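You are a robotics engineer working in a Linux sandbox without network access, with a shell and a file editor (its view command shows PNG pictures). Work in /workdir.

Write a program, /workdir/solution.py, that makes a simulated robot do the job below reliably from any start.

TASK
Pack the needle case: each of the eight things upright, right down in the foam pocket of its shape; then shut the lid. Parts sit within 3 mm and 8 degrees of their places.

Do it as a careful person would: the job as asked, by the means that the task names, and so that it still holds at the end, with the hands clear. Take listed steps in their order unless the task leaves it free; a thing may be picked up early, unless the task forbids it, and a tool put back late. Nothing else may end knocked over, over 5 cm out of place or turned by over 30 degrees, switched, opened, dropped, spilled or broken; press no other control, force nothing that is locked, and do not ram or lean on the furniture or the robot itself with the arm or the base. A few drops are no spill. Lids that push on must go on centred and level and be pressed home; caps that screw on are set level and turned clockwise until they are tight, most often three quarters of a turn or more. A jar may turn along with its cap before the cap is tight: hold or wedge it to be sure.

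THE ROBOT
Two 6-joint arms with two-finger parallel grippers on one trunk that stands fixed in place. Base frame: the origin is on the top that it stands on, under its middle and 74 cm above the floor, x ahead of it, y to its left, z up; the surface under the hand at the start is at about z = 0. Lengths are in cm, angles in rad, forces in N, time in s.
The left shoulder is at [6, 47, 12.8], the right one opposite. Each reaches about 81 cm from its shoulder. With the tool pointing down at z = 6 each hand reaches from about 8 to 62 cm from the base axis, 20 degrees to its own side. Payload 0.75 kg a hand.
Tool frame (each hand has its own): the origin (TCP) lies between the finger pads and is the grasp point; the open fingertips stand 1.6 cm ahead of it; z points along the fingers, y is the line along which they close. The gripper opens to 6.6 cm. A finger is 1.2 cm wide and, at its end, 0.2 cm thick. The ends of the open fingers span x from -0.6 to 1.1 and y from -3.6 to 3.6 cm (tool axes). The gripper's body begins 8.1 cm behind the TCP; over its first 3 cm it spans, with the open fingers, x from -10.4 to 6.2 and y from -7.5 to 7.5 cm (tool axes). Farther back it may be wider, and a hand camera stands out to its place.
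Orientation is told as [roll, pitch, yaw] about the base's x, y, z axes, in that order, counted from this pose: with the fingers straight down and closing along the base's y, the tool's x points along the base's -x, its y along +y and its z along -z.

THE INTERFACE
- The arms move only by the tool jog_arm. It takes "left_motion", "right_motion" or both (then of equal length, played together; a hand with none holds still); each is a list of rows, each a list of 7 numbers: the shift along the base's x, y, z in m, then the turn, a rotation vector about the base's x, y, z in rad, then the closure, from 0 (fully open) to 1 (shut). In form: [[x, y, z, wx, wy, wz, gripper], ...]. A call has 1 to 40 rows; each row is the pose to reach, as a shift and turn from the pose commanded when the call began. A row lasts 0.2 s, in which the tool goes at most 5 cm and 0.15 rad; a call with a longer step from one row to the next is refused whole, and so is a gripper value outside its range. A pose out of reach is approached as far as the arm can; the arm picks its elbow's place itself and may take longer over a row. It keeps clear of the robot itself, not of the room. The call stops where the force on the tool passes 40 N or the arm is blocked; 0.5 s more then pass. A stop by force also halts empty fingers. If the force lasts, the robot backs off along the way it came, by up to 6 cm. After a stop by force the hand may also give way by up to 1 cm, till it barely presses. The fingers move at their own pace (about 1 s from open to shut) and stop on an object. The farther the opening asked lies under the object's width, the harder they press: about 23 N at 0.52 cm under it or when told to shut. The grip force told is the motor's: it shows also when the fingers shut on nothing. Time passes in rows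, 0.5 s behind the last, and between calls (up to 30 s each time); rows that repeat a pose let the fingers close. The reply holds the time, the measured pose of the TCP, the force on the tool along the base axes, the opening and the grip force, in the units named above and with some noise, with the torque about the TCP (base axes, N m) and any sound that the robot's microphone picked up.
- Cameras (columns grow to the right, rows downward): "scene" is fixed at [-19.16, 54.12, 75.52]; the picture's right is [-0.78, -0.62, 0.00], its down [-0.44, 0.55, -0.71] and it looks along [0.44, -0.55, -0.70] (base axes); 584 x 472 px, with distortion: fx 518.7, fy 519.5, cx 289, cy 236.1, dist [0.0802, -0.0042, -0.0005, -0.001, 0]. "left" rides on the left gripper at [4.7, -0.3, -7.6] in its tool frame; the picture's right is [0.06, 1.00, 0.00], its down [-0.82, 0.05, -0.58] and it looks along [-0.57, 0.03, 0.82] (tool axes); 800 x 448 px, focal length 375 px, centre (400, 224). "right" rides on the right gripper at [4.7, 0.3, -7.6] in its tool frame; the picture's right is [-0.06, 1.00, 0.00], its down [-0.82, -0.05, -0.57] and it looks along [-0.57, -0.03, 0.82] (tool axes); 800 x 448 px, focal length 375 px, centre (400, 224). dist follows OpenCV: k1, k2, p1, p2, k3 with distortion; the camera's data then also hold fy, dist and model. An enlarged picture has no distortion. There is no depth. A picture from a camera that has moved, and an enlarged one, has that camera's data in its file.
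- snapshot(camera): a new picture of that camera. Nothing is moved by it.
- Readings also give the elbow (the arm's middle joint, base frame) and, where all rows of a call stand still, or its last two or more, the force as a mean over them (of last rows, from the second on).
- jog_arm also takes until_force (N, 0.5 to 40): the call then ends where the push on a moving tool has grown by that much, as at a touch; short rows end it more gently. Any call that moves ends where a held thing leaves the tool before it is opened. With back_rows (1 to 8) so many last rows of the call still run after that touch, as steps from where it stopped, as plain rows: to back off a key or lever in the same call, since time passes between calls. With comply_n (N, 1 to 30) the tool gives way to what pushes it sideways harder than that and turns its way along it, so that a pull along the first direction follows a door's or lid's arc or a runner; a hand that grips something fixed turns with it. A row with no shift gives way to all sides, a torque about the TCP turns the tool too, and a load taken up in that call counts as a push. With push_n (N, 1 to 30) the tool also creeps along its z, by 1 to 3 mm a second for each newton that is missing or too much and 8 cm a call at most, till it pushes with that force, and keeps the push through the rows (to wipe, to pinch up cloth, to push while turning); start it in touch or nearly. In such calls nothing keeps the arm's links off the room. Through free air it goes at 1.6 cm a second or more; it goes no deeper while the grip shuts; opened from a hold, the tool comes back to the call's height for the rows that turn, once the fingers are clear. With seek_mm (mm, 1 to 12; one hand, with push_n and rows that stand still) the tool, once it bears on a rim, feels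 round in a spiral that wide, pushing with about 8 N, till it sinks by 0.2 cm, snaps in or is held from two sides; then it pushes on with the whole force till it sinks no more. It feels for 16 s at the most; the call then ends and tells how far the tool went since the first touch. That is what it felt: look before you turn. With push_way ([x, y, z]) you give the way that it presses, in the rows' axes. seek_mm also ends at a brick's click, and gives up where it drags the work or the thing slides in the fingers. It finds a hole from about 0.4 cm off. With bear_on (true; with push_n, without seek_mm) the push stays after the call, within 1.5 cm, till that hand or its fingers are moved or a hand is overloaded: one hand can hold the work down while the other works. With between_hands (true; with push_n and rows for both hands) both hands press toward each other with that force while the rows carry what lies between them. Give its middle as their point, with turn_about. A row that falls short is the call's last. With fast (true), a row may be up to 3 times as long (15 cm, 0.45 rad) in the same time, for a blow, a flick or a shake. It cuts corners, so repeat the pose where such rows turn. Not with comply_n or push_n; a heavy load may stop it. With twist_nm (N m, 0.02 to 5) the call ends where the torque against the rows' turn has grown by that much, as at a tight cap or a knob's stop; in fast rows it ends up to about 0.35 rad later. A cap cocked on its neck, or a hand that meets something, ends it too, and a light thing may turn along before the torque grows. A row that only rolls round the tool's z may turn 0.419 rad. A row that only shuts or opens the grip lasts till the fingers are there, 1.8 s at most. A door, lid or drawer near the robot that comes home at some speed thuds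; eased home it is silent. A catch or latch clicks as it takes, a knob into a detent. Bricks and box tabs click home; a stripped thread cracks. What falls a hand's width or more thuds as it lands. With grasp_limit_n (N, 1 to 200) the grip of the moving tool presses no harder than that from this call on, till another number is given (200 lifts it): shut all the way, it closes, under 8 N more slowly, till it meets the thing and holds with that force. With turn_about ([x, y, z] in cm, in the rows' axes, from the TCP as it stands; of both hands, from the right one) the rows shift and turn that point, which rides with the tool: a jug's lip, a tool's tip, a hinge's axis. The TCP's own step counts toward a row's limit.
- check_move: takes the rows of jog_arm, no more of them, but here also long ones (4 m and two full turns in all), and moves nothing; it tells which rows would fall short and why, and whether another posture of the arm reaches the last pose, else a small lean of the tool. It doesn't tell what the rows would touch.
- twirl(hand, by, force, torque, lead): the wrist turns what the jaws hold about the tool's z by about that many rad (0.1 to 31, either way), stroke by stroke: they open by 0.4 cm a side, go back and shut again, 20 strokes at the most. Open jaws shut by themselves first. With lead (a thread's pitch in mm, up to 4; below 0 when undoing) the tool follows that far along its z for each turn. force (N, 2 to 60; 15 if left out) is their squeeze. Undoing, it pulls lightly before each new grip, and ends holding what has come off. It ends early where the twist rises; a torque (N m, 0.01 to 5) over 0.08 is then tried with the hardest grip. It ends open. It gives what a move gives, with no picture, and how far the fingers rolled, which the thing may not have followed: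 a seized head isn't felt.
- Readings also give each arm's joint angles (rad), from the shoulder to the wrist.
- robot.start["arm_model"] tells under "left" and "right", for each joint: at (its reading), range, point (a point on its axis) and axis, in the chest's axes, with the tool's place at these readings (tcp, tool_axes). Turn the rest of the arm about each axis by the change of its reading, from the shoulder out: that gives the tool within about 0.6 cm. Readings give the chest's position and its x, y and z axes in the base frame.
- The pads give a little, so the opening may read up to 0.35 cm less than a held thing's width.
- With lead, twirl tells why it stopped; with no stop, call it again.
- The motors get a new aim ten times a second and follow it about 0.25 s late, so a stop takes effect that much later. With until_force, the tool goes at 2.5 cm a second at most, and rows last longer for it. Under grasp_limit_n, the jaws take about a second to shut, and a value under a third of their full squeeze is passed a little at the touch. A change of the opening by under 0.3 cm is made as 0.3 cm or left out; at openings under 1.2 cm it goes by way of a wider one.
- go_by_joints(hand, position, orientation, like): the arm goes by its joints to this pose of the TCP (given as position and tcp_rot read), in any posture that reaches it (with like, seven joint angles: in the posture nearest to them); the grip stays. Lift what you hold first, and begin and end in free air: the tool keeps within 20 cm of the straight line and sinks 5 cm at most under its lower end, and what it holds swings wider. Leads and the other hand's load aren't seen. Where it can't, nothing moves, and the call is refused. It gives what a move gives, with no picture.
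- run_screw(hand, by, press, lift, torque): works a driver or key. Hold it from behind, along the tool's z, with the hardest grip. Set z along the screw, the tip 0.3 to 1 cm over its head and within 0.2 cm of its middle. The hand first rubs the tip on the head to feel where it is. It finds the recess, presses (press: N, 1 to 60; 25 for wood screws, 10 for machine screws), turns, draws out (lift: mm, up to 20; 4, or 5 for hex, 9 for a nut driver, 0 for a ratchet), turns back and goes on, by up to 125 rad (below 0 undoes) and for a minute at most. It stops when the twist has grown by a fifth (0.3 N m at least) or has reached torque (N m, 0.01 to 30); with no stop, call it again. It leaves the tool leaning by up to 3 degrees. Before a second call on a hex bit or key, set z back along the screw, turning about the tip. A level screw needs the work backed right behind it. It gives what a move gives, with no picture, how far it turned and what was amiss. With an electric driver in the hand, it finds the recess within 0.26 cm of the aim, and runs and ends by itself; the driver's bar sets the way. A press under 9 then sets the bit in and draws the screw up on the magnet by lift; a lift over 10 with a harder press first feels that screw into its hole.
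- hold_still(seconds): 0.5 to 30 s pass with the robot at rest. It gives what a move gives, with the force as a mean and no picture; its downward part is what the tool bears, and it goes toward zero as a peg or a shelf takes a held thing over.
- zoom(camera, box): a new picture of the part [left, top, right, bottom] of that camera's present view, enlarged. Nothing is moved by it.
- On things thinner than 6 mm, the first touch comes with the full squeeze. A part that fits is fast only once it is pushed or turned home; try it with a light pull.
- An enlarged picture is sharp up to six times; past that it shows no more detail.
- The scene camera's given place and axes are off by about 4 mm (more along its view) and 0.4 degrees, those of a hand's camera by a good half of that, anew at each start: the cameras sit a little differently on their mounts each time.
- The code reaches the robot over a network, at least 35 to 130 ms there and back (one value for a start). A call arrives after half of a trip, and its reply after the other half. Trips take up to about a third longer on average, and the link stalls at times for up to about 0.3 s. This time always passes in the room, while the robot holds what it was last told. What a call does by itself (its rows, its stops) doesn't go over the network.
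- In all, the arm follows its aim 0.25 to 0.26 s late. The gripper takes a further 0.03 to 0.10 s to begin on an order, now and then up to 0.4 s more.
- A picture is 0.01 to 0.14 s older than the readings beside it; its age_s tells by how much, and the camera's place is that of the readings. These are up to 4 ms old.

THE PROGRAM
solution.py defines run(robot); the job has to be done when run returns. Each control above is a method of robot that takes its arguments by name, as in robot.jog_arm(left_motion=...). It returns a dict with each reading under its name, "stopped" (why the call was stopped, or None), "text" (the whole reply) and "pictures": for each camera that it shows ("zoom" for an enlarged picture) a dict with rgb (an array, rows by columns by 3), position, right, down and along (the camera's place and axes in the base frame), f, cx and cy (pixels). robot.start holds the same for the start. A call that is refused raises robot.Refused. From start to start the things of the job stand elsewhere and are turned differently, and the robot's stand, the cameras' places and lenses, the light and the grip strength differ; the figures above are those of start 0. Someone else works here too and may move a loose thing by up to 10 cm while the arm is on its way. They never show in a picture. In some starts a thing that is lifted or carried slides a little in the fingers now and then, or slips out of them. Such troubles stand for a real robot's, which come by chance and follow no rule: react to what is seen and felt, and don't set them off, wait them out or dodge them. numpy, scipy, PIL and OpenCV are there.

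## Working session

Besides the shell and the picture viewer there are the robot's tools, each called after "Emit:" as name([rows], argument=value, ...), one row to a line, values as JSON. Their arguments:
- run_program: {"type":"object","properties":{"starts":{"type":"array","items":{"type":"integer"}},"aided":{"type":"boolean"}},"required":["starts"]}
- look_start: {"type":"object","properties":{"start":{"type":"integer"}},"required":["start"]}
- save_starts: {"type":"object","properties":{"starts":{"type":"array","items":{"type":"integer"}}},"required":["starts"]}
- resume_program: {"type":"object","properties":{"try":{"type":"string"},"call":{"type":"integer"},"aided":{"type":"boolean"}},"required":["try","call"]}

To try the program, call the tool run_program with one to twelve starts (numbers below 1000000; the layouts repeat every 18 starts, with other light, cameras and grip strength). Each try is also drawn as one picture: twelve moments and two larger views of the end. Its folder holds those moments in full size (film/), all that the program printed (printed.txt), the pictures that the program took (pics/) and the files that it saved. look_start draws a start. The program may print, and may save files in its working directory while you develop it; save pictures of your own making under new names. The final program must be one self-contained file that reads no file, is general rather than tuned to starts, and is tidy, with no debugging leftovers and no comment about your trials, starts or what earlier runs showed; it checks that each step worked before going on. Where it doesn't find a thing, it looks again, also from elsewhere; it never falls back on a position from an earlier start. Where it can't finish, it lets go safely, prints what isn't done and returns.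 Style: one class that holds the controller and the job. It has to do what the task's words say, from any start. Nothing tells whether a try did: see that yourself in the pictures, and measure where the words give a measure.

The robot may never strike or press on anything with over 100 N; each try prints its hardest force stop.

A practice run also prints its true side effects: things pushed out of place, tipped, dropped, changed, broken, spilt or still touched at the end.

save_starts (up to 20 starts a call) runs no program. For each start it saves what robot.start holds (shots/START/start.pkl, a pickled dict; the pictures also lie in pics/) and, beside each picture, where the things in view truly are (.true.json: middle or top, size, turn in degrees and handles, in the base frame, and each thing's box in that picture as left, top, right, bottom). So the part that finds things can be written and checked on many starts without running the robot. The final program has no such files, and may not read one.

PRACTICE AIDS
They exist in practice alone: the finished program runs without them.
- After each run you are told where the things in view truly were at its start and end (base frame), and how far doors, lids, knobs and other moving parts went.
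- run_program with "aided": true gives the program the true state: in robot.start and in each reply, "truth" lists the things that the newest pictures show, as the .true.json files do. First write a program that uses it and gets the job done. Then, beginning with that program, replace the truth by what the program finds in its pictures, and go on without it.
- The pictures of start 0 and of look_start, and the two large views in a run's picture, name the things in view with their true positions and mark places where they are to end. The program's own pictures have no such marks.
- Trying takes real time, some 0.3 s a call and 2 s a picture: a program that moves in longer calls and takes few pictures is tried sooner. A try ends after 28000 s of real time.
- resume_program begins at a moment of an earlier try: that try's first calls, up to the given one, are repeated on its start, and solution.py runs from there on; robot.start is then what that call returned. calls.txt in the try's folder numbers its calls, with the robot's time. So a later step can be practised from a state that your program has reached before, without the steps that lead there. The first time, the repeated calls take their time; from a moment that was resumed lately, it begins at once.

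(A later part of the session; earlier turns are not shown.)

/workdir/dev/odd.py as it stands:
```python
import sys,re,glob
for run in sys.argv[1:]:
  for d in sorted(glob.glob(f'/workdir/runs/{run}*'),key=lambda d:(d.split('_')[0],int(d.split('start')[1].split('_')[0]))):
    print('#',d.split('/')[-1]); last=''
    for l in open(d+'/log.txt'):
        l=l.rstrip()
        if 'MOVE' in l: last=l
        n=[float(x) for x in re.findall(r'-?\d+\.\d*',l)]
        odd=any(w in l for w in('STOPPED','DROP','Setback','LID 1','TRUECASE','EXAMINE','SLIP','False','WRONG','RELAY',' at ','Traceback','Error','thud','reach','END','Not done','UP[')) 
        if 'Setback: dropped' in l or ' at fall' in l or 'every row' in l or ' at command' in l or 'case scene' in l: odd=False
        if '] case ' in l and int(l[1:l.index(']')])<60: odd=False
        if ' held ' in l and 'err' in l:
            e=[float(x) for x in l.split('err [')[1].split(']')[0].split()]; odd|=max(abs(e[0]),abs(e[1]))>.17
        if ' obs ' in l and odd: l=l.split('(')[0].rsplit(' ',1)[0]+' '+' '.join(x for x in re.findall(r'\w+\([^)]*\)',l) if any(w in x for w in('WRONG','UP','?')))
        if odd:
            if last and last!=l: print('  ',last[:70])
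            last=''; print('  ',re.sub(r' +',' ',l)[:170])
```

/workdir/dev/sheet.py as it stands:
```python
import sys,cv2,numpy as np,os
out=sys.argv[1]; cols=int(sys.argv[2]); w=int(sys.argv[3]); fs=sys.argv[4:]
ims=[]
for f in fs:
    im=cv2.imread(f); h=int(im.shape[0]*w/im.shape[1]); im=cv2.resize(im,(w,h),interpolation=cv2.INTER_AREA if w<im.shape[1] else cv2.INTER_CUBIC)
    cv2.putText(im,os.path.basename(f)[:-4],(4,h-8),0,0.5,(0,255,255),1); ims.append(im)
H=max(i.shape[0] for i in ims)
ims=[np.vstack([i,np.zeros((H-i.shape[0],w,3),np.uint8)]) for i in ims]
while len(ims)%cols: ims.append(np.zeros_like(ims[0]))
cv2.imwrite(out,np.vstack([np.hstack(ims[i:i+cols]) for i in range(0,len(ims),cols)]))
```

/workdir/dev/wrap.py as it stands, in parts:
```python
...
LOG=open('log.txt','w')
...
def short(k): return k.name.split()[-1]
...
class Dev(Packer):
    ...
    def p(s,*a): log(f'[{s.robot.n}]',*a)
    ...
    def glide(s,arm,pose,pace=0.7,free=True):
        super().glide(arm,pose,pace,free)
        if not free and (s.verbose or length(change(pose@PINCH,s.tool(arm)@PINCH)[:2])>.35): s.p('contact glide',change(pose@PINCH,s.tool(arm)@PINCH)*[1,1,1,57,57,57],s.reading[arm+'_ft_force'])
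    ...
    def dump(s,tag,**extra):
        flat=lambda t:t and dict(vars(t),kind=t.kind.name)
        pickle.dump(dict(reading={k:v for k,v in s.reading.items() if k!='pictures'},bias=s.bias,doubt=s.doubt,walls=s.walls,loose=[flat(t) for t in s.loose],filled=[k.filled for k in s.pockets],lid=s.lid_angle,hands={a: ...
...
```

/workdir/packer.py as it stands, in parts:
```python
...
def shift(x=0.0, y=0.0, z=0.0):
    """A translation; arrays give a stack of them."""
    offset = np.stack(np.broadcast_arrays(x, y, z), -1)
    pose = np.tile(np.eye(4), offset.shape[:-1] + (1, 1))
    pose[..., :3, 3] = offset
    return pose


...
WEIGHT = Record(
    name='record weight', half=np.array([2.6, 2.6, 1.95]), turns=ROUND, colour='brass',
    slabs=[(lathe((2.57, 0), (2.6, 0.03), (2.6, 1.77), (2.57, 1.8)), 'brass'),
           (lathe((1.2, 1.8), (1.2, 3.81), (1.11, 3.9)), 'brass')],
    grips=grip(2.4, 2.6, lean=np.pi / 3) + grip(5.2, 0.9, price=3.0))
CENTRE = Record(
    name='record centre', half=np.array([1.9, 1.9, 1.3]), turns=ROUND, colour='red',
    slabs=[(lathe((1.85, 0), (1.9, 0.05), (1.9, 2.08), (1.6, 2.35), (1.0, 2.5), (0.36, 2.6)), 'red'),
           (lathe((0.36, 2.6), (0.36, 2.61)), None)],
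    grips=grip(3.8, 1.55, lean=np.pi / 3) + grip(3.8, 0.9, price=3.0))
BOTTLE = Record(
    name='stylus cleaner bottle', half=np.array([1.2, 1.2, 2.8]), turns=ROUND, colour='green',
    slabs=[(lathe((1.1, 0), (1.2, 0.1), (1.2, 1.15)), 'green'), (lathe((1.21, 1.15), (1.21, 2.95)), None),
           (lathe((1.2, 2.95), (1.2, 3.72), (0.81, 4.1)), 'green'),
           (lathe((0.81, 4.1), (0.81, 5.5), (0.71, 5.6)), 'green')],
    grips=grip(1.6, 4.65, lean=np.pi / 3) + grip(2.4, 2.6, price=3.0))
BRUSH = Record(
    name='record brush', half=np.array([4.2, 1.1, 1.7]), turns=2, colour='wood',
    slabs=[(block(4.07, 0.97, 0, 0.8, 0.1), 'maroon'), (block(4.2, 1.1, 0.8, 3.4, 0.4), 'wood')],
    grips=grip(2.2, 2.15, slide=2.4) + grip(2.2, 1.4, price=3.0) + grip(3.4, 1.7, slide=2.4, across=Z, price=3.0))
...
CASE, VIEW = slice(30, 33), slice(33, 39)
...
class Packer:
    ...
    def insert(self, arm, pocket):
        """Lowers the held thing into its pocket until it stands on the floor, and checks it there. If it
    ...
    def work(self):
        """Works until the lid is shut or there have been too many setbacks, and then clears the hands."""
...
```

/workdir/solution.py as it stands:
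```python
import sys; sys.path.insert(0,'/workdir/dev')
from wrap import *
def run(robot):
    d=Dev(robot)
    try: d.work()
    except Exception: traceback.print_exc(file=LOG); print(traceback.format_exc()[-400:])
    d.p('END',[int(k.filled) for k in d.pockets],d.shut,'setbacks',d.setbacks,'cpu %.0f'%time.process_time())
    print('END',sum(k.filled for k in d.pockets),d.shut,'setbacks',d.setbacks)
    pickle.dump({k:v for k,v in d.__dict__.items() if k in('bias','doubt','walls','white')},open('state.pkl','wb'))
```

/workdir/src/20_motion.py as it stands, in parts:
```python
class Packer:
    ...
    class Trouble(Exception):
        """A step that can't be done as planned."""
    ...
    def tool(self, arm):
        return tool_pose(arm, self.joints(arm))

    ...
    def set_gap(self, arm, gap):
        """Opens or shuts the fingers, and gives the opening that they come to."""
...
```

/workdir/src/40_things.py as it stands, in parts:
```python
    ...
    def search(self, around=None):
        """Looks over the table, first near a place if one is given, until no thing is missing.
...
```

View /workdir/v/a.jpg

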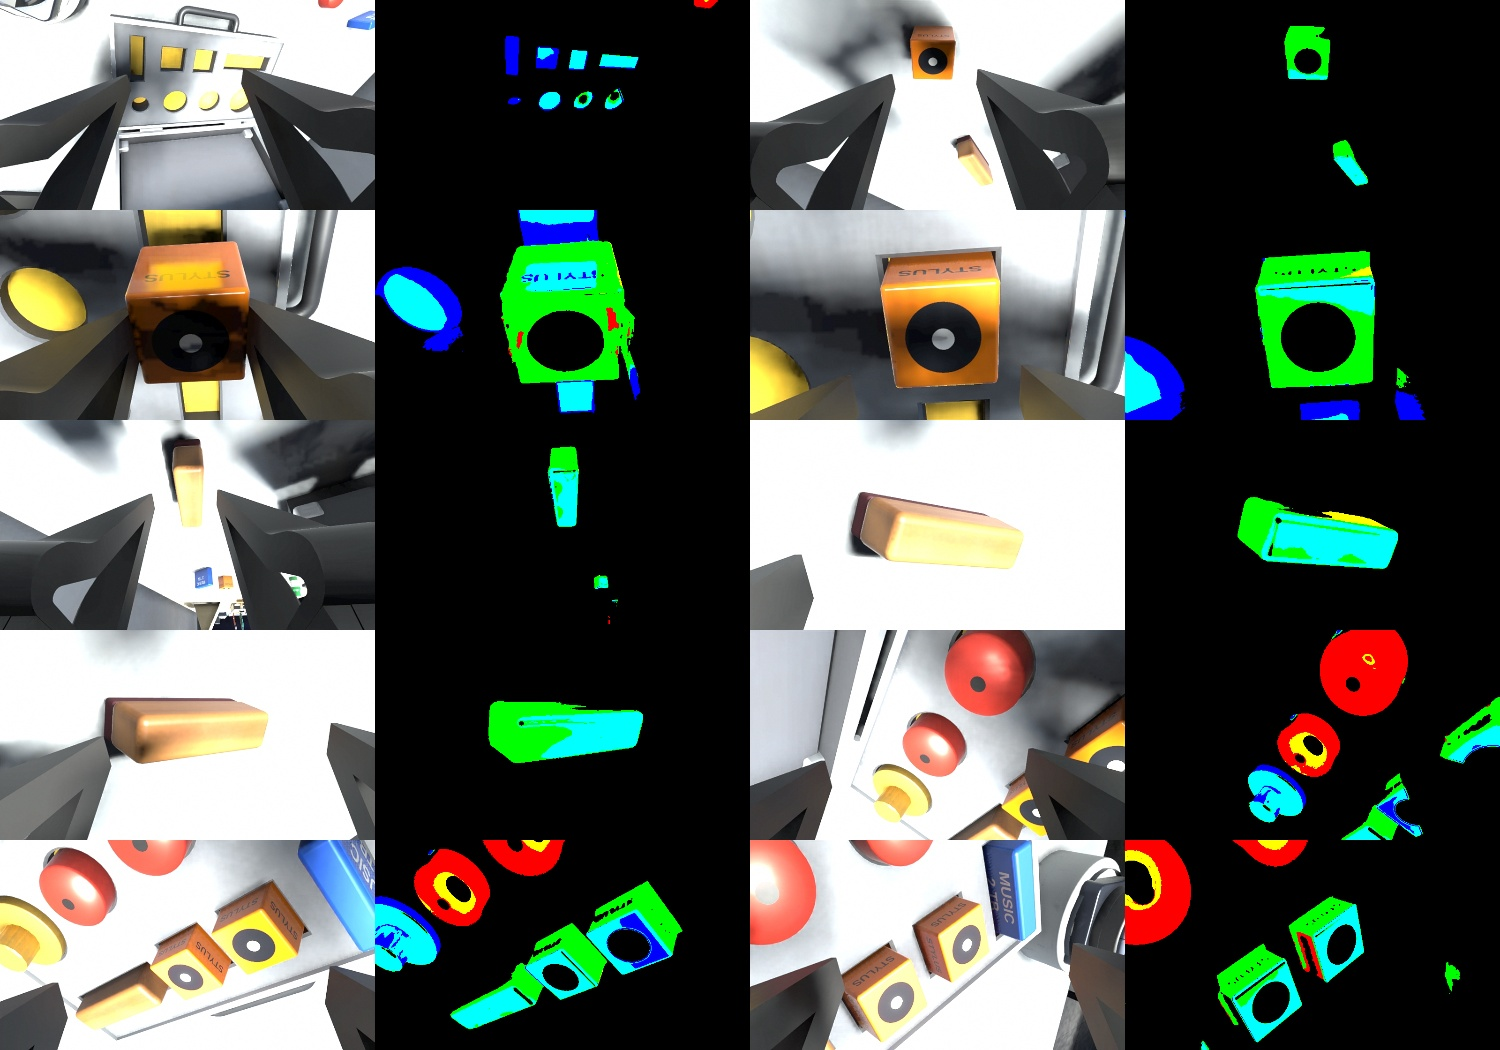

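```bash
cd /workdir && cat > dev/faults.py <<'EOF'
import sys,os; sys.path.insert(0,'/workdir/dev')
from wrap import *
class Fall(Dev):
    """practice only: lets things fall into their own pockets"""
    def press(s,arm,pose,height):
        k=s.hands[arm].held.kind; s.done=getattr(s,'done',set())
        if k.name not in s.done and k in (WEIGHT,CENTRE,BOTTLE,BRUSH):
            s.done.add(k.name); s.p('DROP',short(k)); s.set_gap(arm,s.reading[arm+'_finger_gap']+1.2); s.robot.hold_still(seconds=1)
            s.glide(arm,shift(z=6)@s.tool(arm)); s.set_gap(arm,0); raise s.Trouble('dropped')
        return super().press(arm,pose,height)
class Shift(Dev):
    """practice only: makes the belief about the case wrong"""
    def take(s,arm,thing,grip):
        s.n=getattr(s,'n',0)+1
        if s.n==2: s.bias[CASE]+=[4,-3,.17]; s.p('DROP case belief')
        super().take(arm,thing,grip)
    def bring(s,*a,**k):
        if s.n==5: s.n+=1; s.bias[CASE]+=[-2,2,0]; s.p('DROP case belief')
        if s.n==8: s.n+=1; s.bias[CASE]+=[.8,.5,.05]; s.p('DROP case belief')
        return super().bring(*a,**k)
def run(robot):
    n=int(os.getcwd().split('start')[-1].split('/')[0]) if 'start' in os.getcwd() else 0
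    d={1100:Fall,1103:Fall,1101:Shift,1102:Shift}.get(n,Dev)(robot); print(type(d).__name__)
    try: d.work()
    except Exception: traceback.print_exc(file=LOG); print(traceback.format_exc()[-400:])
    d.p('END',[int(k.filled) for k in d.pockets],d.shut,'setbacks',d.setbacks,'cpu %.0f'%time.process_time())
    print('END',sum(k.filled for k in d.pockets),d.shut,'setbacks',d.setbacks)
    pickle.dump({k:v for k,v in d.__dict__.items() if k in('bias','doubt','walls','whites')},open('state.pkl','wb'))
EOF
cp dev/faults.py solution.py
```

```text
(no output)
```

Emit:
run_program(starts=[1048,1171,1009,1100,1101,1102], aided=true)

```text
start 1048: the program ran to its end; ended at 948 s after 444 calls; force stops 0; side effects: none; picture: runs/029_start1048/film.png
truly, at the start (base frame, cm): needle case middle [22.9, -1.2, 2.3], turned -158.0 degrees; record weight middle [40.1, -42.3, 2.0], turned -163.0 degrees; record centre middle [38.9, 20.9, 1.3], turned -167.0 degrees; record centre middle [28.0, -45.1, 1.3], turned -135.0 degrees; stylus cleaner bottle middle [23.8, 37.8, 2.8], turned -161.0 degrees; record brush middle [49.3, -9.8, 1.7], turned 84.0 degrees; stylus box middle [44.7, 32.5, 1.7], turned -119.0 degrees; stylus box middle [44.8, -26.4, 1.7], turned -36.0 degrees; music drive middle [50.7, 23.2, 2.2], turned 139.0 degrees; needle case lid middle [28.7, -15.3, 11.6], turned to 110.0 degrees (shut 0.0, open 110.0)
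truly, at the end (base frame, cm): needle case middle [22.9, -1.2, 2.3], turned -158.0 degrees; record weight middle [33.1, -2.3, 4.8], turned -159.0 degrees; record centre middle [26.7, -5.0, 4.5], turned 162.0 degrees; record centre middle [20.8, -7.4, 4.5], turned -143.0 degrees; stylus cleaner bottle middle [15.9, -9.8, 4.0], turned 172.0 degrees; record brush middle [29.0, 3.6, 4.3], turned -158.0 degrees; stylus box middle [17.2, -1.3, 4.3], turned -67.0 degrees; stylus box middle [21.8, 0.6, 4.3], turned -68.0 degrees; music drive middle [12.7, -3.5, 4.0], turned 23.0 degrees; needle case lid middle [23.4, -2.4, 7.3], turned to -0.0 degrees (shut 0.0, open 110.0)
truly, parts that move: needle case lid turns from 0 (shut) to 110 (open) degrees: 110 at the start, -0 to 110 on the way, -0 at the end
Dev
END 8 True setbacks 1

start 1171: the program ran to its end; ended at 966 s after 426 calls; force stops 0; side effects: none; picture: runs/029_start1171/film.png
truly, at the start (base frame, cm): needle case middle [33.1, -2.3, 2.3], turned -89.0 degrees; record weight middle [27.2, -22.3, 2.0], turned 57.0 degrees; record centre middle [35.5, 35.5, 1.3], turned 64.0 degrees; record centre middle [28.5, -38.1, 1.3], turned 25.0 degrees; stylus cleaner bottle middle [18.7, 14.4, 2.8], turned 114.0 degrees; record brush middle [47.6, -24.0, 1.7], turned 16.0 degrees; stylus box middle [58.0, 18.2, 1.7], turned 25.0 degrees; stylus box middle [45.8, -38.9, 1.7], turned -32.0 degrees; music drive middle [50.6, 7.9, 2.2], turned -178.0 degrees; needle case lid middle [48.3, -1.9, 11.6], turned to 110.0 degrees (shut 0.0, open 110.0)
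truly, at the end (base frame, cm): needle case middle [33.1, -2.3, 2.3], turned -88.0 degrees; record weight middle [37.7, 6.8, 4.8], turned 106.0 degrees; record centre middle [38.1, -6.4, 4.5], turned 76.0 degrees; record centre middle [38.0, -0.1, 4.5], turned 68.0 degrees; stylus cleaner bottle middle [38.6, -11.9, 4.0], turned 91.0 degrees; record brush middle [30.5, 5.0, 4.3], turned 92.0 degrees; stylus box middle [31.1, -7.7, 4.3], turned 1.0 degrees; stylus box middle [31.1, -2.7, 4.3], turned 2.0 degrees; music drive middle [31.7, -12.6, 4.0], turned -89.0 degrees; needle case lid middle [34.4, -2.3, 7.3], turned to -0.0 degrees (shut 0.0, open 110.0)
truly, parts that move: needle case lid turns from 0 (shut) to 110 (open) degrees: 110 at the start, -0 to 110 on the way, -0 at the end
Dev
END 8 True setbacks 2

start 1009: the program ran to its end; ended at 741 s after 361 calls; force stops 0; side effects: none; picture: runs/029_start1009/film.png
truly, at the start (base frame, cm): needle case middle [33.1, -2.3, 2.3], turned -89.0 degrees; record weight middle [27.2, -22.3, 2.0], turned 57.0 degrees; record centre middle [35.5, 35.5, 1.3], turned 64.0 degrees; record centre middle [28.5, -38.1, 1.3], turned 25.0 degrees; stylus cleaner bottle middle [18.7, 14.4, 2.8], turned 114.0 degrees; record brush middle [47.6, -24.0, 1.7], turned 16.0 degrees; stylus box middle [58.0, 18.2, 1.7], turned 25.0 degrees; stylus box middle [45.8, -38.9, 1.7], turned -32.0 degrees; music drive middle [50.6, 7.9, 2.2], turned -178.0 degrees; needle case lid middle [48.3, -1.9, 11.6], turned to 110.0 degrees (shut 0.0, open 110.0)
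truly, at the end (base frame, cm): needle case middle [33.1, -2.3, 2.3], turned -89.0 degrees; record weight middle [37.8, 6.9, 4.8], turned 89.0 degrees; record centre middle [37.9, -0.2, 4.5], turned 72.0 degrees; record centre middle [38.2, -6.3, 4.5], turned 76.0 degrees; stylus cleaner bottle middle [38.7, -12.0, 4.0], turned 87.0 degrees; record brush middle [30.7, 5.1, 4.3], turned 92.0 degrees; stylus box middle [31.2, -7.8, 4.3], turned 2.0 degrees; stylus box middle [31.1, -2.7, 4.3], turned 1.0 degrees; music drive middle [31.5, -12.6, 4.0], turned 91.0 degrees; needle case lid middle [34.4, -2.3, 7.3], turned to -0.0 degrees (shut 0.0, open 110.0)
truly, parts that move: needle case lid turns from 0 (shut) to 110 (open) degrees: 110 at the start, -0 to 110 on the way, -0 at the end
Dev
END 8 True setbacks 0

start 1100: the program ran to its end; ended at 1098 s after 500 calls; force stops 2, the hardest at 44 N; side effects: none; picture: runs/029_start1100/film.png
truly, at the start (base frame, cm): needle case middle [32.9, -1.3, 2.3], turned 132.0 degrees; record weight middle [19.8, -25.1, 2.0], turned 69.0 degrees; record centre middle [30.7, 38.4, 1.3], turned 28.0 degrees; record centre middle [2.1, -21.3, 1.3], turned 156.0 degrees; stylus cleaner bottle middle [29.7, 19.3, 2.8], turned 121.0 degrees; record brush middle [44.2, -35.2, 1.7], turned -60.0 degrees; stylus box middle [51.0, 19.1, 1.7], turned -87.0 degrees; stylus box middle [34.4, -32.4, 1.7], turned -166.0 degrees; music drive middle [12.9, 18.2, 2.2], turned 36.0 degrees; needle case lid middle [21.7, -11.5, 11.6], turned to 110.0 degrees (shut 0.0, open 110.0)
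truly, at the end (base frame, cm): needle case middle [32.9, -1.3, 2.3], turned 132.0 degrees; record weight middle [35.2, -11.3, 4.8], turned -59.0 degrees; record centre middle [30.7, -6.1, 4.5], turned 44.0 degrees; record centre middle [26.5, -1.4, 4.5], turned 146.0 degrees; stylus cleaner bottle middle [22.5, 2.5, 4.0], turned 104.0 degrees; record brush middle [39.6, -5.4, 4.3], turned -48.0 degrees; stylus box middle [30.9, 4.2, 4.3], turned -138.0 degrees; stylus box middle [34.2, 0.4, 4.3], turned -138.0 degrees; music drive middle [27.4, 7.6, 4.0], turned -48.0 degrees; needle case lid middle [32.0, -2.2, 7.3], turned to -0.0 degrees (shut 0.0, open 110.0)
truly, parts that move: needle case lid turns from 0 (shut) to 110 (open) degrees: 110 at the start, -0 to 110 on the way, -0 at the end
Fall
END 8 True setbacks 12

start 1101: the program ran to its end; ended at 1090 s after 506 calls; force stops 0; side effects: none; picture: runs/029_start1101/film.png
truly, at the start (base frame, cm): needle case middle [36.1, 4.5, 2.3], turned 119.0 degrees; record weight middle [38.3, -27.3, 2.0], turned 141.0 degrees; record centre middle [11.5, 1.2, 1.3], turned 60.0 degrees; record centre middle [17.1, -14.9, 1.3], turned 142.0 degrees; stylus cleaner bottle middle [26.5, 37.1, 2.8], turned -115.0 degrees; record brush middle [28.6, -24.4, 1.7], turned 53.0 degrees; stylus box middle [47.8, 28.6, 1.7], turned 67.0 degrees; stylus box middle [47.3, -16.9, 1.7], turned 85.0 degrees; music drive middle [12.9, 10.1, 2.2], turned -142.0 degrees; needle case lid middle [22.9, -2.8, 11.6], turned to 110.0 degrees (shut 0.0, open 110.0)
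truly, at the end (base frame, cm): needle case middle [36.2, 4.5, 2.3], turned 119.0 degrees; record centre middle [29.8, 5.7, 4.5], turned -109.0 degrees; record centre middle [32.8, 0.4, 4.5], turned 90.0 degrees; stylus cleaner bottle middle [26.9, 10.5, 4.0], turned -117.0 degrees; record brush middle [41.8, -0.9, 4.3], turned 119.0 degrees; stylus box middle [37.9, 5.8, 4.3], turned 29.0 degrees; stylus box middle [35.5, 10.2, 4.3], turned 119.0 degrees; music drive middle [32.8, 14.4, 4.0], turned -60.0 degrees; needle case lid middle [35.0, 3.9, 7.3], turned to -0.0 degrees (shut 0.0, open 110.0)
truly, parts that move: needle case lid turns from 0 (shut) to 110 (open) degrees: 110 at the start, -0 to 110 on the way, -0 at the end
Shift
END 8 True setbacks 3

start 1102: the program ran to its end; ended at 1272 s after 568 calls; force stops 0; side effects: none; picture: runs/029_start1102/film.png
truly, at the start (base frame, cm): needle case middle [22.9, -1.2, 2.3], turned -158.0 degrees; record weight middle [40.1, -42.3, 2.0], turned -163.0 degrees; record centre middle [38.9, 20.9, 1.3], turned -167.0 degrees; stylus cleaner bottle middle [23.8, 37.8, 2.8], turned -161.0 degrees; record brush middle [49.3, -9.8, 1.7], turned 84.0 degrees; stylus box middle [44.7, 32.5, 1.7], turned -119.0 degrees; stylus box middle [44.8, -26.4, 1.7], turned -36.0 degrees; music drive middle [50.7, 23.2, 2.2], turned 139.0 degrees; needle case lid middle [28.7, -15.3, 11.6], turned to 110.0 degrees (shut 0.0, open 110.0)
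truly, at the end (base frame, cm): needle case middle [22.9, -1.2, 2.3], turned -158.0 degrees; record weight middle [33.2, -2.3, 4.8], turned 99.0 degrees; record centre middle [21.0, -7.4, 4.5], turned -139.0 degrees; record centre middle [26.6, -4.9, 4.5], turned -159.0 degrees; stylus cleaner bottle middle [15.9, -9.9, 4.0], turned -168.0 degrees; record brush middle [29.0, 3.8, 4.3], turned -158.0 degrees; stylus box middle [17.2, -1.5, 4.3], turned -158.0 degrees; stylus box middle [21.7, 0.6, 4.3], turned -68.0 degrees; music drive middle [12.7, -3.6, 4.0], turned -157.0 degrees; needle case lid middle [23.4, -2.4, 7.3], turned to -0.0 degrees (shut 0.0, open 110.0)
truly, parts that move: needle case lid turns from 0 (shut) to 110 (open) degrees: 110 at the start, -0 to 110 on the way, -0 at the end
Shift
END 8 True setbacks 3
```

```bash
cd /workdir; python3 dev/odd.py 029_ | cut -c1-190 | head -150
```

```text
# 029_start1009
   [250] === MOVE drive left 19.1 RELAY [15.32 1.49 0. ] [0. 0. 1.] w 1.6 lean 60
   [276] === MOVE drive right 2.7 direct w 1.6 lean 5
   [295] held drive SLIP 0.77/73/0.60 0.77/96/0.79 d [-0.08 -0.11 -0.02 0.48] err [ 0.03 -0.07 -0.15] tilt 0.5 vs 1
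   [361] END [1, 1, 1, 1, 1, 1, 1, 1] True setbacks 0 cpu 41
# 029_start1048
   [119] === MOVE brush right 6.0 direct w 2.2 lean 5
   [140] held brush SLIP 0.79/36/0.49 0.79/54/0.79 d [ 0.46 -0.07 -0.01 0.59] err [ 0.1 0.04 -0.08] tilt 0.6 vs 0
   [154] === MOVE box left 2.8 direct w 3.2 lean 5
   [172] held box 0.86/192/0.80 0.86/194/0.81 d [-0.03 -0.06 -0.02 0.03] err [-0.01 -0.18 -0.04] tilt 0.3 vs 0
   [181] press 1.0 False 3 [ 0.21 -0.24 1.59]
   [284] === MOVE bottle left 1.8 direct w 1.6 lean 10
   [313] held bottle 0.85/207/0.88 0.85/203/0.86 d [ 0.01 -0.02 -0.05 0.04] err [ 0.04 -0.31 0.02] tilt 0.2 vs 0
   [351] CHECK brush False 0.92 [ 0.02 -0. 0.92 1.61 -2.43] true [-0.31 0.02 0.8 ] 12
   [358] CHECK brush False 0.88 [ 0.12 0.06 0.87 1. -2.16] true [-0.31 0.02 0.8 ] 12
   [358] at check < shut_lid < advance
   Setback: the record brush does not sit right in its pocket.
   [368] EXAMINE brush(28.9,3.3 0.94/1.0 UP[-0.2 -0. 1. ] err0.6) 0.884-0.00 0.980-0.00 1.013-0.00 0.971-0.00 1.004-0.00
   [368] === MOVE brush left 4.1 direct w 2.2 lean 15
   [371] obs left brush(28.8,3.3 0.95/0.8 UP[-0.2 -0.1 1. ] err0.6)
   [444] END [1, 1, 1, 1, 1, 1, 1, 1] True setbacks 1 cpu 57
# 029_start1100
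   [84] === MOVE brush right 3.5 direct w 2.2 lean 5
   [103] DROP brush
   [107] at press < insert < advance
   [123] EXAMINE brush(39.5,-5.4 0.94/1.0 err0.2) 0.720-0.00 1.059-0.00 1.058-0.00 1.043-0.00 1.044-0.00
   [151] === MOVE centre left 3.4 direct w 3.8 lean 0
   [171] DROP centre
   [175] at press < insert < advance
   [190] EXAMINE centre(26.4,-1.6 0.91/1.0 err0.1) 0.678-0.00 1.023-0.00 1.027-0.00 0.913-0.03 1.020-0.23
   [276] === MOVE bottle left 1.3 direct w 1.6 lean 10
   [296] DROP bottle
   [300] at press < insert < advance
   [320] EXAMINE bottle(22.5,2.5 0.93/1.0? err0.1) 0.590-0.00 1.045-0.00 1.043-0.00 1.029-0.00 1.031-0.00
   [333] EXAMINE bottle(22.5,2.5 0.93/1.0 err0.1) 0.607-0.00 1.012-0.00 1.010-0.00 1.005-0.00 0.997-0.00
   [361] === MOVE weight right 2.7 direct w 2.4 lean 0
   [381] DROP weight
   [385] at press < insert < advance
   [396] case left False 64 125 cam [0. 0. 0. 0. 0. 0.] case [0. 0. 0.]
   [399] case left False 57 123 cam [0. 0. 0. 0. 0. 0.] case [0. 0. 0.]
   [400] === MOVE drive left 2.8 direct w 1.6 lean 5
   [469] LID 1.9
   [471] LID 1.6
   [472] STOPPED stopped in row 4 (left hand): the force on the tool passed its limit at 40 N (the readings
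   Setback: the left arm did not finish its move (stopped in row 4 (left hand): the force on the tool passed its limit at 40 N (the readings are from after the stop)).
   [484] STOPPED stopped in row 4 (left hand): the force on the tool passed its limit at 44 N (the readings
   Setback: the left arm did not finish its move (stopped in row 4 (left hand): the force on the tool passed its limit at 44 N (the readings are from after the stop)).
   [500] END [1, 1, 1, 1, 1, 1, 1, 1] True setbacks 12 cpu 78
# 029_start1101
   [72] === MOVE centre right 4.1 direct w 3.8 lean 0
   [72] DROP case belief
   [86] at watch_case < advance
   Setback: the case is not where it was.
   [121] EXAMINE centre(14.4,-14.5 0.91/1.0 err0.4) 1.018-0.00 0.994-0.00 0.994-0.00 0.936-0.79 0.931-0.80
   [144] === MOVE box left 3.0 direct w 3.2 lean 5
   [167] TRUECASE moved [36.1, 4.5, 2.3] 119.0 [36.2, 4.5, 2.3] 119.0
   [173] === MOVE weight right 1.7 direct w 2.4 lean 0
   [183] DROP case belief
   [186] held weight 0.93/79/0.89 0.93/80/0.91 d [0. 0.02 0.08 0.03] err [-2.77 -0.85 -0.08] tilt 0.4 vs 0
   [198] CHECK weight False 0.00 [ 0. -0.04 0.6 1.34 0.02] true [ 0.03 -0.04 0.05] 0
   [202] case right False 58 298 cam [0. 0. 0. 0. 0. 0.] case [0. 0. 0.]
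   [203] at watch_case < look_at < inspect < check < insert < advance
   Setback: the case is not where it was.
   [256] === MOVE box right 6.3 direct w 3.2 lean 25
   [267] DROP case belief
   [271] held box 0.89/189/0.88 0.88/193/0.90 d [ 0.08 -0.02 0.16 0.58] err [-0.27 0.65 0.09] tilt 1.1 vs 1
   [283] === MOVE bottle left 1.2 direct w 1.6 lean 0
   [299] held bottle 0.85/191/0.92 0.85/189/0.91 d [-0. 0. -0.05 -0.16] err [0.14 0.42 0.08] tilt 0.4 vs 0
   [305] press 2.4 False 3 [ 0.13 -0.18 3.03]
   [309] held bottle 0.85/188/0.91 0.86/190/0.92 d [-0.02 0.01 0. -0.16] err [0.08 0.36 0.03] tilt 0.4 vs 1
   [317] press 2.4 False 3 [ 0.17 -0.18 3.07]
   [321] held bottle 0.87/192/0.93 0.87/193/0.93 d [ 0. 0.03 0.02 -0. ] err [ 0.13 0.35 -0. ] tilt 0.2 vs 0
   [330] press 2.4 False 3 [ 0.11 -0.16 3.04]
   [334] held bottle 0.86/193/0.94 0.86/194/0.94 d [ 0.02 -0.02 0.03 0.06] err [ 0.1 0.37 -0. ] tilt 0.2 vs 0
   [339] press 2.4 False 3 [ 0.06 -0.15 3. ]
   [343] held bottle 0.87/195/0.93 0.87/193/0.92 d [0.02 0.01 0.03 0.03] err [ 0.12 0.44 -0. ] tilt 0.0 vs 0
   [358] === MOVE drive left 5.5 direct w 1.6 lean 10
   [371] STOPPED stopped in row 8 (left hand): the held thing left the tool; the commanded pose is now the
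   Setback: the left arm did not finish its move (stopped in row 8 (left hand): the held thing left the tool).
   [386] EXAMINE drive(8.1,13.9 0.91/1.0 err0.2) 1.009-0.00 0.994-0.00 0.994-0.00 0.942-0.00 0.978-0.00
   [386] === MOVE drive left 3.5 direct w 1.6 lean 0
   [402] held drive 0.87/90/0.74 0.87/94/0.78 d [-0.05 0.02 0. -0.24] err [-0.1 0.3 -0.14] tilt 0.5 vs 0
   [411] press 1.8 False 3 [ 0.19 -0.07 2.27]
   [415] held drive 0.87/88/0.73 0.88/94/0.78 d [ 0.04 -0.01 -0.01 0.32] err [-0.14 0.36 -0.08] tilt 0.4 vs 1
   [424] press 1.8 False 3 [ 0.17 -0.13 2.27]
   [428] held drive 0.87/95/0.79 0.88/95/0.79 d [ 0.01 -0.02 0.04 0.06] err [-0.15 0.29 -0.16] tilt 0.1 vs 1
   [436] press 1.8 False 3 [ 0.11 -0.13 2.25]
   [440] held drive 0.86/88/0.73 0.87/97/0.80 d [-0.04 0.01 -0.03 -0.31] err [-0.15 0.31 -0.1 ] tilt 0.4 vs 0
   [446] press 1.8 False 3 [ 0.15 -0.17 2.25]
   [450] held drive 0.86/89/0.74 0.87/94/0.78 d [ 0.02 -0.01 -0.02 0.18] err [-0.1 0.33 -0.11] tilt 0.2 vs 1
   [506] END [1, 1, 1, 1, 1, 1, 1, 1] True setbacks 3 cpu 58
# 029_start1102
   [88] === MOVE box right 2.7 direct w 3.2 lean 5
   [88] DROP case belief
   [100] at watch_case < advance
   Setback: the case is not where it was.
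   [133] EXAMINE box(39.5,-28.9 0.90/1.0 err0.7) 0.995-0.00 0.963-0.00 0.968-0.00 0.955-0.00 0.952-0.00
   [156] === MOVE brush right 6.0 direct w 2.2 lean 5
   [175] held brush SLIP 0.66/36/0.53 0.68/55/0.80 d [-0.07 -0.1 0.15 -1.1 ] err [ 0.11 -0.03 -0.19] tilt 1.0 vs 0
   [187] === MOVE box left 2.8 direct w 3.2 lean 5
   [199] DROP case belief
   [202] case left False 14 125 cam [0. 0. 0. 0. 0. 0.] case [0. 0. 0.]
   [203] at watch_case < measure_held < bring < bring < insert < advance
   Setback: the case is not where it was.
   [208] held box 0.87/221/0.92 0.87/222/0.93 d [-0.04 -0.03 -0.02 -0. ] err [-0.34 -0.07 -0.08] tilt 0.2 vs 0
   [240] EXAMINE box(18.6,18.9 0.91/1.0 err0.4) 1.025-0.00 1.000-0.00 0.999-0.00 0.983-0.00 0.985-0.00
   [240] === MOVE box left 3.4 direct w 3.2 lean 5
   [254] held box 0.77/144/0.61 0.77/145/0.61 d [-0.01 -0.05 -0.02 0.04] err [-0.04 -0.18 0.02] tilt 0.2 vs 0
   [267] === MOVE centre right 3.9 direct w 3.8 lean 10
   [279] DROP case belief
   [284] held centre 0.88/129/0.83 0.88/133/0.85 d [0.02 0.01 0.05 0.4 ] err [ 1.07 0.21 -0.13] tilt 0.2 vs 0
   [296] CHECK centre False 0.00 [-0.01 0.02 -0.28 -0.42 -0.22] true [-0.04 -0.08 0. ] 0
   [300] case right False 4 98 cam [0. 0. 0. 0. 0. 0.] case [0. 0. 0.]
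   [303] case right False 63 129 cam [0. 0. 0. 0. 0. 0.] case [0. 0. 0.]
   [304] === MOVE drive left 2.9 direct w 1.6 lean 5
   [321] held drive 0.93/86/0.71 0.92/97/0.80 d [0.02 0.07 0.1 0.02] err [ 0.67 -0.52 -0.08] tilt 0.4 vs 1
   [327] press 1.8 False 3 [ 0.03 -0.26 2.23]
   [331] held drive 0.93/82/0.68 0.92/94/0.78 d [ 0.03 -0. -0.04 0.29] err [ 0.65 -0.49 -0.13] tilt 0.6 vs 1
   [340] press 1.8 False 3 [ 0.06 -0.23 2.27]
   [344] held drive SLIP 0.93/78/0.64 0.92/95/0.79 d [ 0.05 0.03 -0.05 0.11] err [ 0.72 -0.5 -0.13] tilt 0.3 vs 1
   [353] press 1.8 False 3 [ 0.09 -0.2 2.27]
   [357] held drive 0.92/93/0.77 0.92/94/0.78 d [ 0. -0.02 -0.02 0.08] err [ 0.71 -0.55 -0.11] tilt 0.1 vs 1
   [366] press 1.8 False 3 [ 0.03 -0.32 2.27]
   [370] held drive 0.92/90/0.74 0.92/92/0.76 d [-0.01 0.01 -0.01 0.04] err [ 0.62 -0.55 -0.15] tilt 0.3 vs 1
   [379] press 1.8 False 3 [ 0.09 -0.23 2.3 ]
   [383] held drive 0.92/93/0.77 0.92/95/0.79 d [-0.01 -0.01 0.02 -0.1 ] err [ 0.75 -0.48 -0.1 ] tilt 0.1 vs 1
   [392] press 1.8 False 3 [ 0. -0.32 2.27]
   [396] held drive 0.92/94/0.78 0.92/101/0.83 d [ 0.05 -0. 0.5 -0.12] err [ 0.73 -0.54 -0.09] tilt 0.2 vs 0
   [402] press 1.8 False 3 [ 0.18 -0.19 2.33]
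   [406] held drive 0.92/92/0.76 0.92/98/0.81 d [0.01 0.01 0.02 0.18] err [ 0.7 -0.52 -0.06] tilt 0.3 vs 1
   [415] press 1.8 False 3 [ 0.09 -0.3 2.33]
   [416] at insert < advance
   Setback: the music drive does not go into its pocket.
   [421] held drive 0.86/82/0.68 0.87/98/0.81 d [-0.02 -0.02 -0.02 -0.1 ] err [-0.33 0.27 -0.14] tilt 0.3 vs 1
   [436] EXAMINE drive(19.5,18.5 0.87/1.0 err0.3) 0.959-0.00 0.950-0.00 0.939-0.00 0.910-0.00 0.910-0.00
   [436] === MOVE drive left 3.2 direct w 1.6 lean 5
   [450] held drive 0.91/93/0.77 0.92/98/0.81 d [ 0.07 0.07 0.95 -0.16] err [ 0.13 -0.25 -0.04] tilt 0.4 vs 0
   [457] === MOVE centre left 3.8 direct w 3.8 lean 10
   [472] held centre SLIP 0.83/25/0.16 0.92/131/0.85 d [0.11 0.05 0.64 0.65] err [ 0.14 -0.06 -0.1 ] tilt 0.7 vs 0
   [484] === MOVE bottle left 1.6 direct w 1.6 lean 10
   [503] held bottle 0.77/190/0.82 0.77/190/0.81 d [ 0.03 0.03 -0.04 0.1 ] err [ 0.17 -0.21 0.07] tilt 0.8 vs 1
   [568] END [1, 1, 1, 1, 1, 1, 1, 1] True setbacks 3 cpu 81
# 029_start1171
   [99] === MOVE centre left 4.6 direct w 3.8 lean 20
   [115] STOPPED stopped in row 8 (left hand): the held thing left the tool; the commanded pose is now the
   Setback: the left arm did not finish its move (stopped in row 8 (left hand): the held thing left the tool).
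   [130] EXAMINE centre(35.5,34.1 0.89/1.0 err0.1) 1.010-0.00 0.998-0.00 0.987-0.00 0.983-0.22 0.981-0.22
   [220] === MOVE brush right 3.8 direct w 2.2 lean 10
   [224] at take < advance
   Setback: the record brush is not where it was.
```

```bash
cd /workdir && sed -n '/=== LID/,$p' runs/029_start1100/log.txt | cut -c1-250; grep -n -A14 '^46[0-9] ' runs/029_start1100/calls.txt | tail -3; ls runs/029_start1100 | grep -v "way\|^d0"; python3 - <<'EOF'
import re,glob
for d in sorted(glob.glob('/workdir/runs/0[12][0-9]_start*/log.txt')):
    L=open(d).read()
    if '=== LID' not in L: continue
    t=L[L.rindex('=== LID'):]
    m=re.search(r'\[(\d+)\] TEXT.*click',t); w=[int(x) for x in re.findall(r'way(\d+)',' '.join(glob.glob(d[:-8]+'/way*.pkl')))]
    if m: c=int(m[1]); print(d.split('/')[3][4:],c-max(x for x in w if x<c),end='; ')
    else: print(d.split('/')[3][4:],'noclick',end='; ')
EOF
```

```text
[455] === LID
[461] LID 2.6
[469] LID 1.9
[471] LID 1.6
[472] LID -0.0
[472] STOPPED stopped in row 4 (left hand): the force on the tool passed its limit at 40 N (the readings
[472] TEXT ['heard: click']
[472] at command < drive < press_lid < shut_lid < advance
Setback: the left arm did not finish its move (stopped in row 4 (left hand): the force on the tool passed its limit at 40 N (the readings are from after the stop)).
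[484] STOPPED stopped in row 4 (left hand): the force on the tool passed its limit at 44 N (the readings
[484] at command < drive < press_lid < shut_lid < advance
Setback: the left arm did not finish its move (stopped in row 4 (left hand): the force on the tool passed its limit at 44 N (the readings are from after the stop)).
The case is packed and shut.
[500] END [1, 1, 1, 1, 1, 1, 1, 1] True setbacks 12 cpu 78
481-481 1048.8 s jog_arm
482-482 1050.1 s jog_arm
483-483 1051.5 s jog_arm
calls.txt
exam123.pkl
exam190.pkl
exam320.pkl
exam333.pkl
film
film.png
log.txt
pics
printed.txt
solution.py
state.pklTraceback (most recent call last):
  File "<stdin>", line 7, in <module>
ValueError: max() iterable argument is empty
```

```bash
cd /workdir && sed -n '/^\[119\]/,/^\[351\]/p' runs/029_start1048/log.txt | grep -v " obs " | cut -c1-150; python3 dev/sheet.py v/a.jpg 3 560 runs/029_start1171/d0224_obs.jpg runs/022_start1009/d0178_obs.jpg $(ls runs/029_start1048/d0*_check.jpg | sed -n '3,8p;13p')
```

```text
[119] CHECK box True 0.88 [ 0.06  0.06  0.1  -0.46  0.17] true [-0.05  0.02  0.  ] 0
[119] === MOVE brush right 6.0 direct w 2.2 lean 5
[131] settle 2 [0.1  0.25 0.1 ]
[140] held brush SLIP 0.79/36/0.49 0.79/54/0.79 d [ 0.46 -0.07 -0.01  0.59] err [ 0.1   0.04 -0.08] tilt 0.6 vs 0
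[147] press 1.0 True 1 [-0.08  0.03  0.83]
[150] press 0.0 True 3 [ 0.22 -0.03  0.04]
[154] CHECK brush True 0.93 [ 0.04  0.01 -0.11  0.01  1.55] true [-0.31  0.02  0.8 ] 12
[154] === MOVE box left 2.8 direct w 3.2 lean 5
[172] held box  0.86/192/0.80 0.86/194/0.81 d [-0.03 -0.06 -0.02  0.03] err [-0.01 -0.18 -0.04] tilt 0.3 vs 0
[178] settle 6 [ 0.05  0.25 -0.05]
[181] press 1.0 False 3 [ 0.21 -0.24  1.59]
[185] held box  0.84/195/0.81 0.85/194/0.81 d [ 0.01  0.   -0.03 -0.09] err [ 0.02 -0.11 -0.02] tilt 0.4 vs 0
[190] press 1.0 True 1 [0.   0.06 0.86]
[191] press 0.0 True 1 [ 0.   -0.01  0.02]
[195] CHECK box True 0.89 [ 0.02  0.05  0.05 -0.24 -0.18] true [-0.08  0.06  0.  ] 0
[195] === MOVE centre left 3.9 direct w 3.8 lean 10
[210] held centre  0.85/137/0.87 0.85/134/0.85 d [ 0.05  0.03 -0.01  0.16] err [ 0.05 -0.06 -0.07] tilt 0.6 vs 1
[217] press 0.4 True 1 [-0.01  0.01 -0.05]
[218] press 0.0 True 1 [ 0.05 -0.04 -0.08]
[222] CHECK centre True 0.94 [-0.    0.02 -0.06 -0.13  0.16] true [-0.1   0.05  0.  ] 0
[222] === MOVE drive left 2.9 direct w 1.6 lean 5
[241] held drive  0.93/89/0.74 0.93/91/0.75 d [ 0.06 -0.04  0.14  0.29] err [ 0.17 -0.13 -0.19] tilt 0.2 vs 0
[248] press 1.8 True 1 [-0.03 -0.09  1.87]
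[249] press 0.0 True 1 [-0.05 -0.06  0.11]
[253] CHECK drive True 0.92 [-0.03  0.05 -0.07  0.03 -0.9 ] true [0.02 0.11 0.  ] 0
[253] === MOVE centre right 3.9 direct w 3.8 lean 10
[272] held centre  0.91/142/0.91 0.90/141/0.90 d [ 0.03 -0.03  0.04  0.27] err [-0.14  0.06 -0.12] tilt 0.6 vs 0
[279] press 0.4 True 1 [ 0.09 -0.04  0.43]
[280] press 0.0 True 1 [ 0.08 -0.02 -0.08]
[284] CHECK centre True 0.91 [ 0.07  0.01 -0.01  0.45  0.65] true [0.07 0.06 0.  ] 0
[284] === MOVE bottle left 1.8 direct w 1.6 lean 10
[313] held bottle  0.85/207/0.88 0.85/203/0.86 d [ 0.01 -0.02 -0.05  0.04] err [ 0.04 -0.31  0.02] tilt 0.2 vs 0
[320] press 2.4 True 1 [-0.09  0.08  1.69]
[321] press 0.0 True 1 [-0.03 -0.02  0.03]
[325] CHECK bottle True 0.91 [-0.01  0.05 -0.02 -0.34 -0.1 ] true [-0.09  0.15  0.  ] 0
[334] CHECK weight True 0.91 [-0.01  0.12  0.07  0.34  0.56] true [-0.05 -0.06  0.05] 0
[341] CHECK centre True 0.92 [ 0.1   0.03 -0.01  0.8   0.81] true [-0.1   0.05  0.  ] 0
[344] CHECK centre True 0.93 [ 0.   -0.04 -0.03  0.25  0.75] true [0.07 0.06 0.  ] 0
[347] CHECK bottle True 0.93 [-0.04  0.01 -0.16  0.77 -0.56] true [-0.09  0.15  0.  ] 0
[351] CHECK brush False 0.92 [ 0.02 -0.    0.92  1.61 -2.43] true [-0.31  0.02  0.8 ] 12
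```

View /workdir/v/a.jpg

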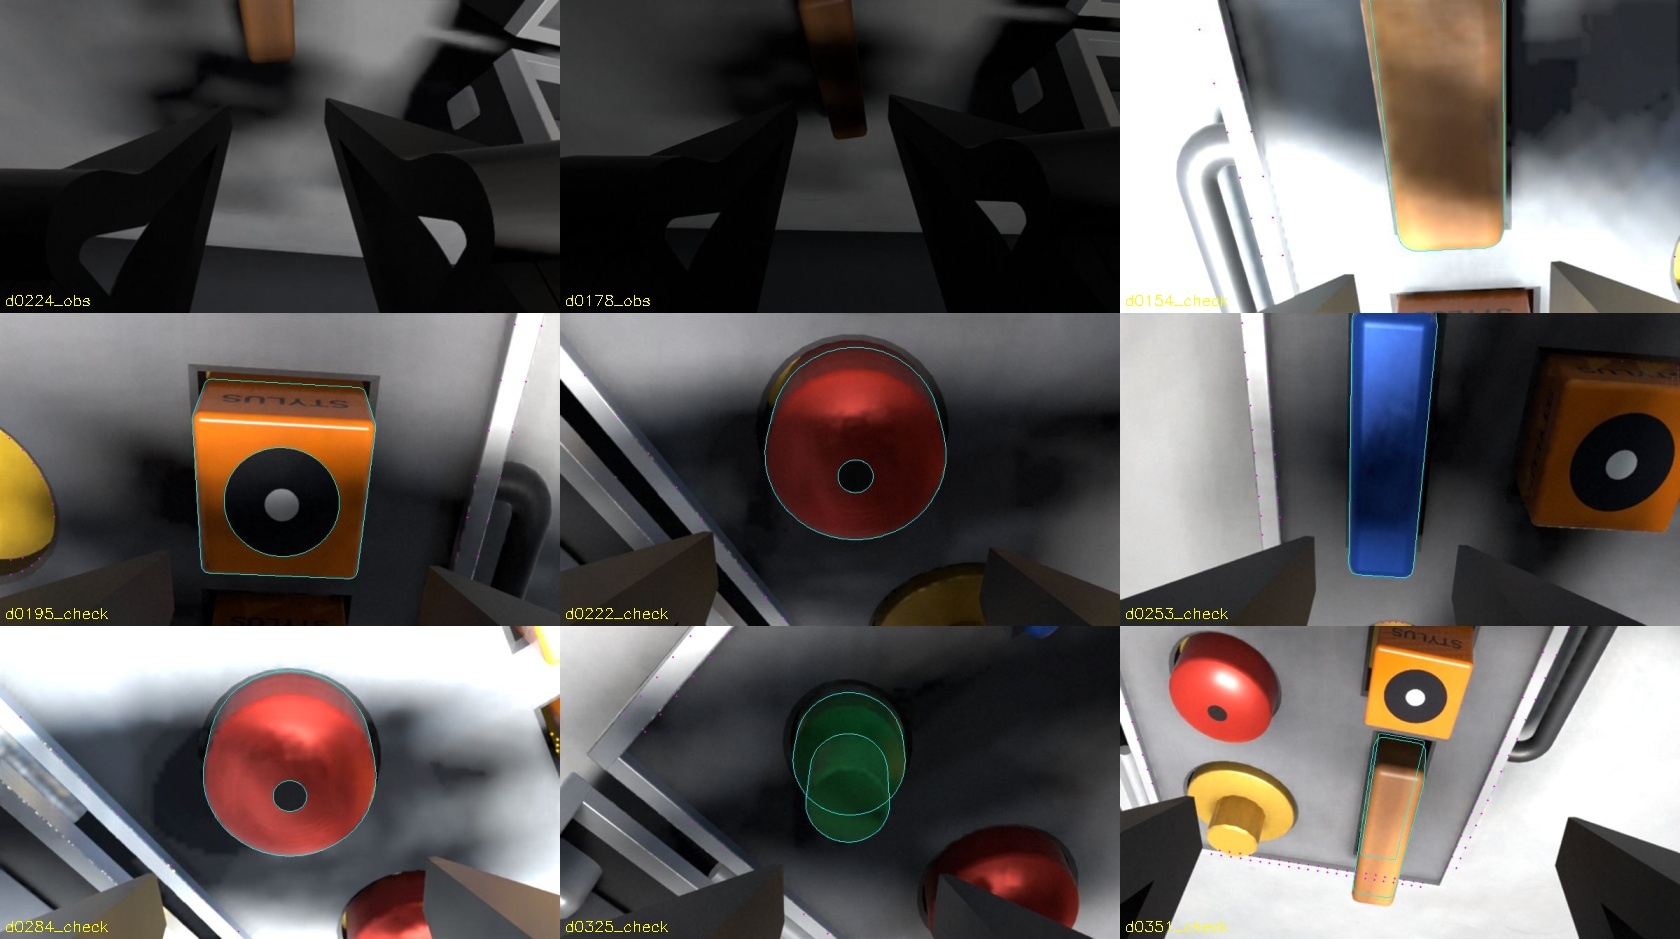

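```bash
cd /workdir && python3 - <<'EOF'
import re,glob
for d in sorted(glob.glob('/workdir/runs/0[12][0-9]_start*/log.txt')):
    L=open(d).read()
    if '=== LID' not in L: continue
    t=L[L.rindex('=== LID'):]
    m=re.search(r'\[(\d+)\] TEXT.*click',t); w=[int(x) for x in re.findall(r'way(\d+)',' '.join(glob.glob(d[:-8]+'/way*.pkl')))]
    if not w: continue
    if m: c=int(m[1]); print(d.split('/')[3][9:],c-max(x for x in w if x<c),re.findall(r'LID ([-\d.]+)',t[:m.start()])[-4:],end='; ')
    else: print(d.split('/')[3][4:],'noclick',end='; ')
EOF
ls runs/029_start1100/way4[5-9]*; tail -45 runs/029_start1100/calls.txt | head -24 | tr '\n' ';'
```

```text
10 4 ['2.5', '-0.0']; 11 3 ['2.6', '-0.0']; 5 9 ['2.6', '1.9', '1.6', '-0.0']; 6 3 ['2.4', '-0.0']; 7 3 ['2.5', '-0.0']; 8 5 ['2.6', '1.9', '-0.0']; 12 3 ['2.5', '-0.0']; 14 4 ['2.5', '-0.0']; 15 4 ['2.3', '2.6', '1.8', '-0.0']; 16 3 ['2.5', '-0.0']; 17 5 ['2.5', '-0.0']; 9 5 ['2.6', '1.7', '-0.0']; 13 6 ['2.6', '1.7', '-0.0']; 3 4 ['2.5', '1.6', '-0.0']; 6 4 ['2.4', '-0.0']; 1009 4 ['2.4', '-0.0']; 1032 5 ['2.6', '1.6', '-0.0']; 1048 4 ['2.5', '-0.0']; 1051 7 ['2.6', '1.9', '1.7', '-0.0']; 1009 4 ['2.5', '-0.0']; 1048 4 ['2.5', '-0.0']; 1100 7 ['2.6', '1.9', '1.6', '-0.0']; 1101 3 ['2.5', '-0.0']; 1102 4 ['2.6', '-0.0']; 1171 4 ['2.5', '-0.0']; runs/029_start1100/way451.pkl
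runs/029_start1100/way456.pkl
runs/029_start1100/way46.pkl
runs/029_start1100/way463.pkl
runs/029_start1100/way465.pkl
runs/029_start1100/way475.pkl
runs/029_start1100/way48.pkl
runs/029_start1100/way487.pkl
runs/029_start1100/way498.pkl
456 981.0 s jog_arm;457 983.6 s jog_arm;458 989.4 s jog_arm;459 996.5 s jog_arm;460 998.9 s jog_arm;461 1004.4 s jog_arm;462 1007.2 s jog_arm;463 1009.1 s jog_arm;464 1018.6 s jog_arm;465 1021.7 s jog_arm;466 1025.4 s jog_arm;467 1029.9 s jog_arm;468 1031.1 s jog_arm;469 1032.4 s jog_arm;470 1033.8 s jog_arm;471 1035.1 s jog_arm;472 1036.4 s jog_arm;473 1038.2 s jog_arm;474 1039.6 s jog_arm;475 1040.9 s jog_arm;476 1042.3 s jog_arm;477 1043.2 s jog_arm;478 1044.6 s jog_arm;479 1045.9 s jog_arm;
```

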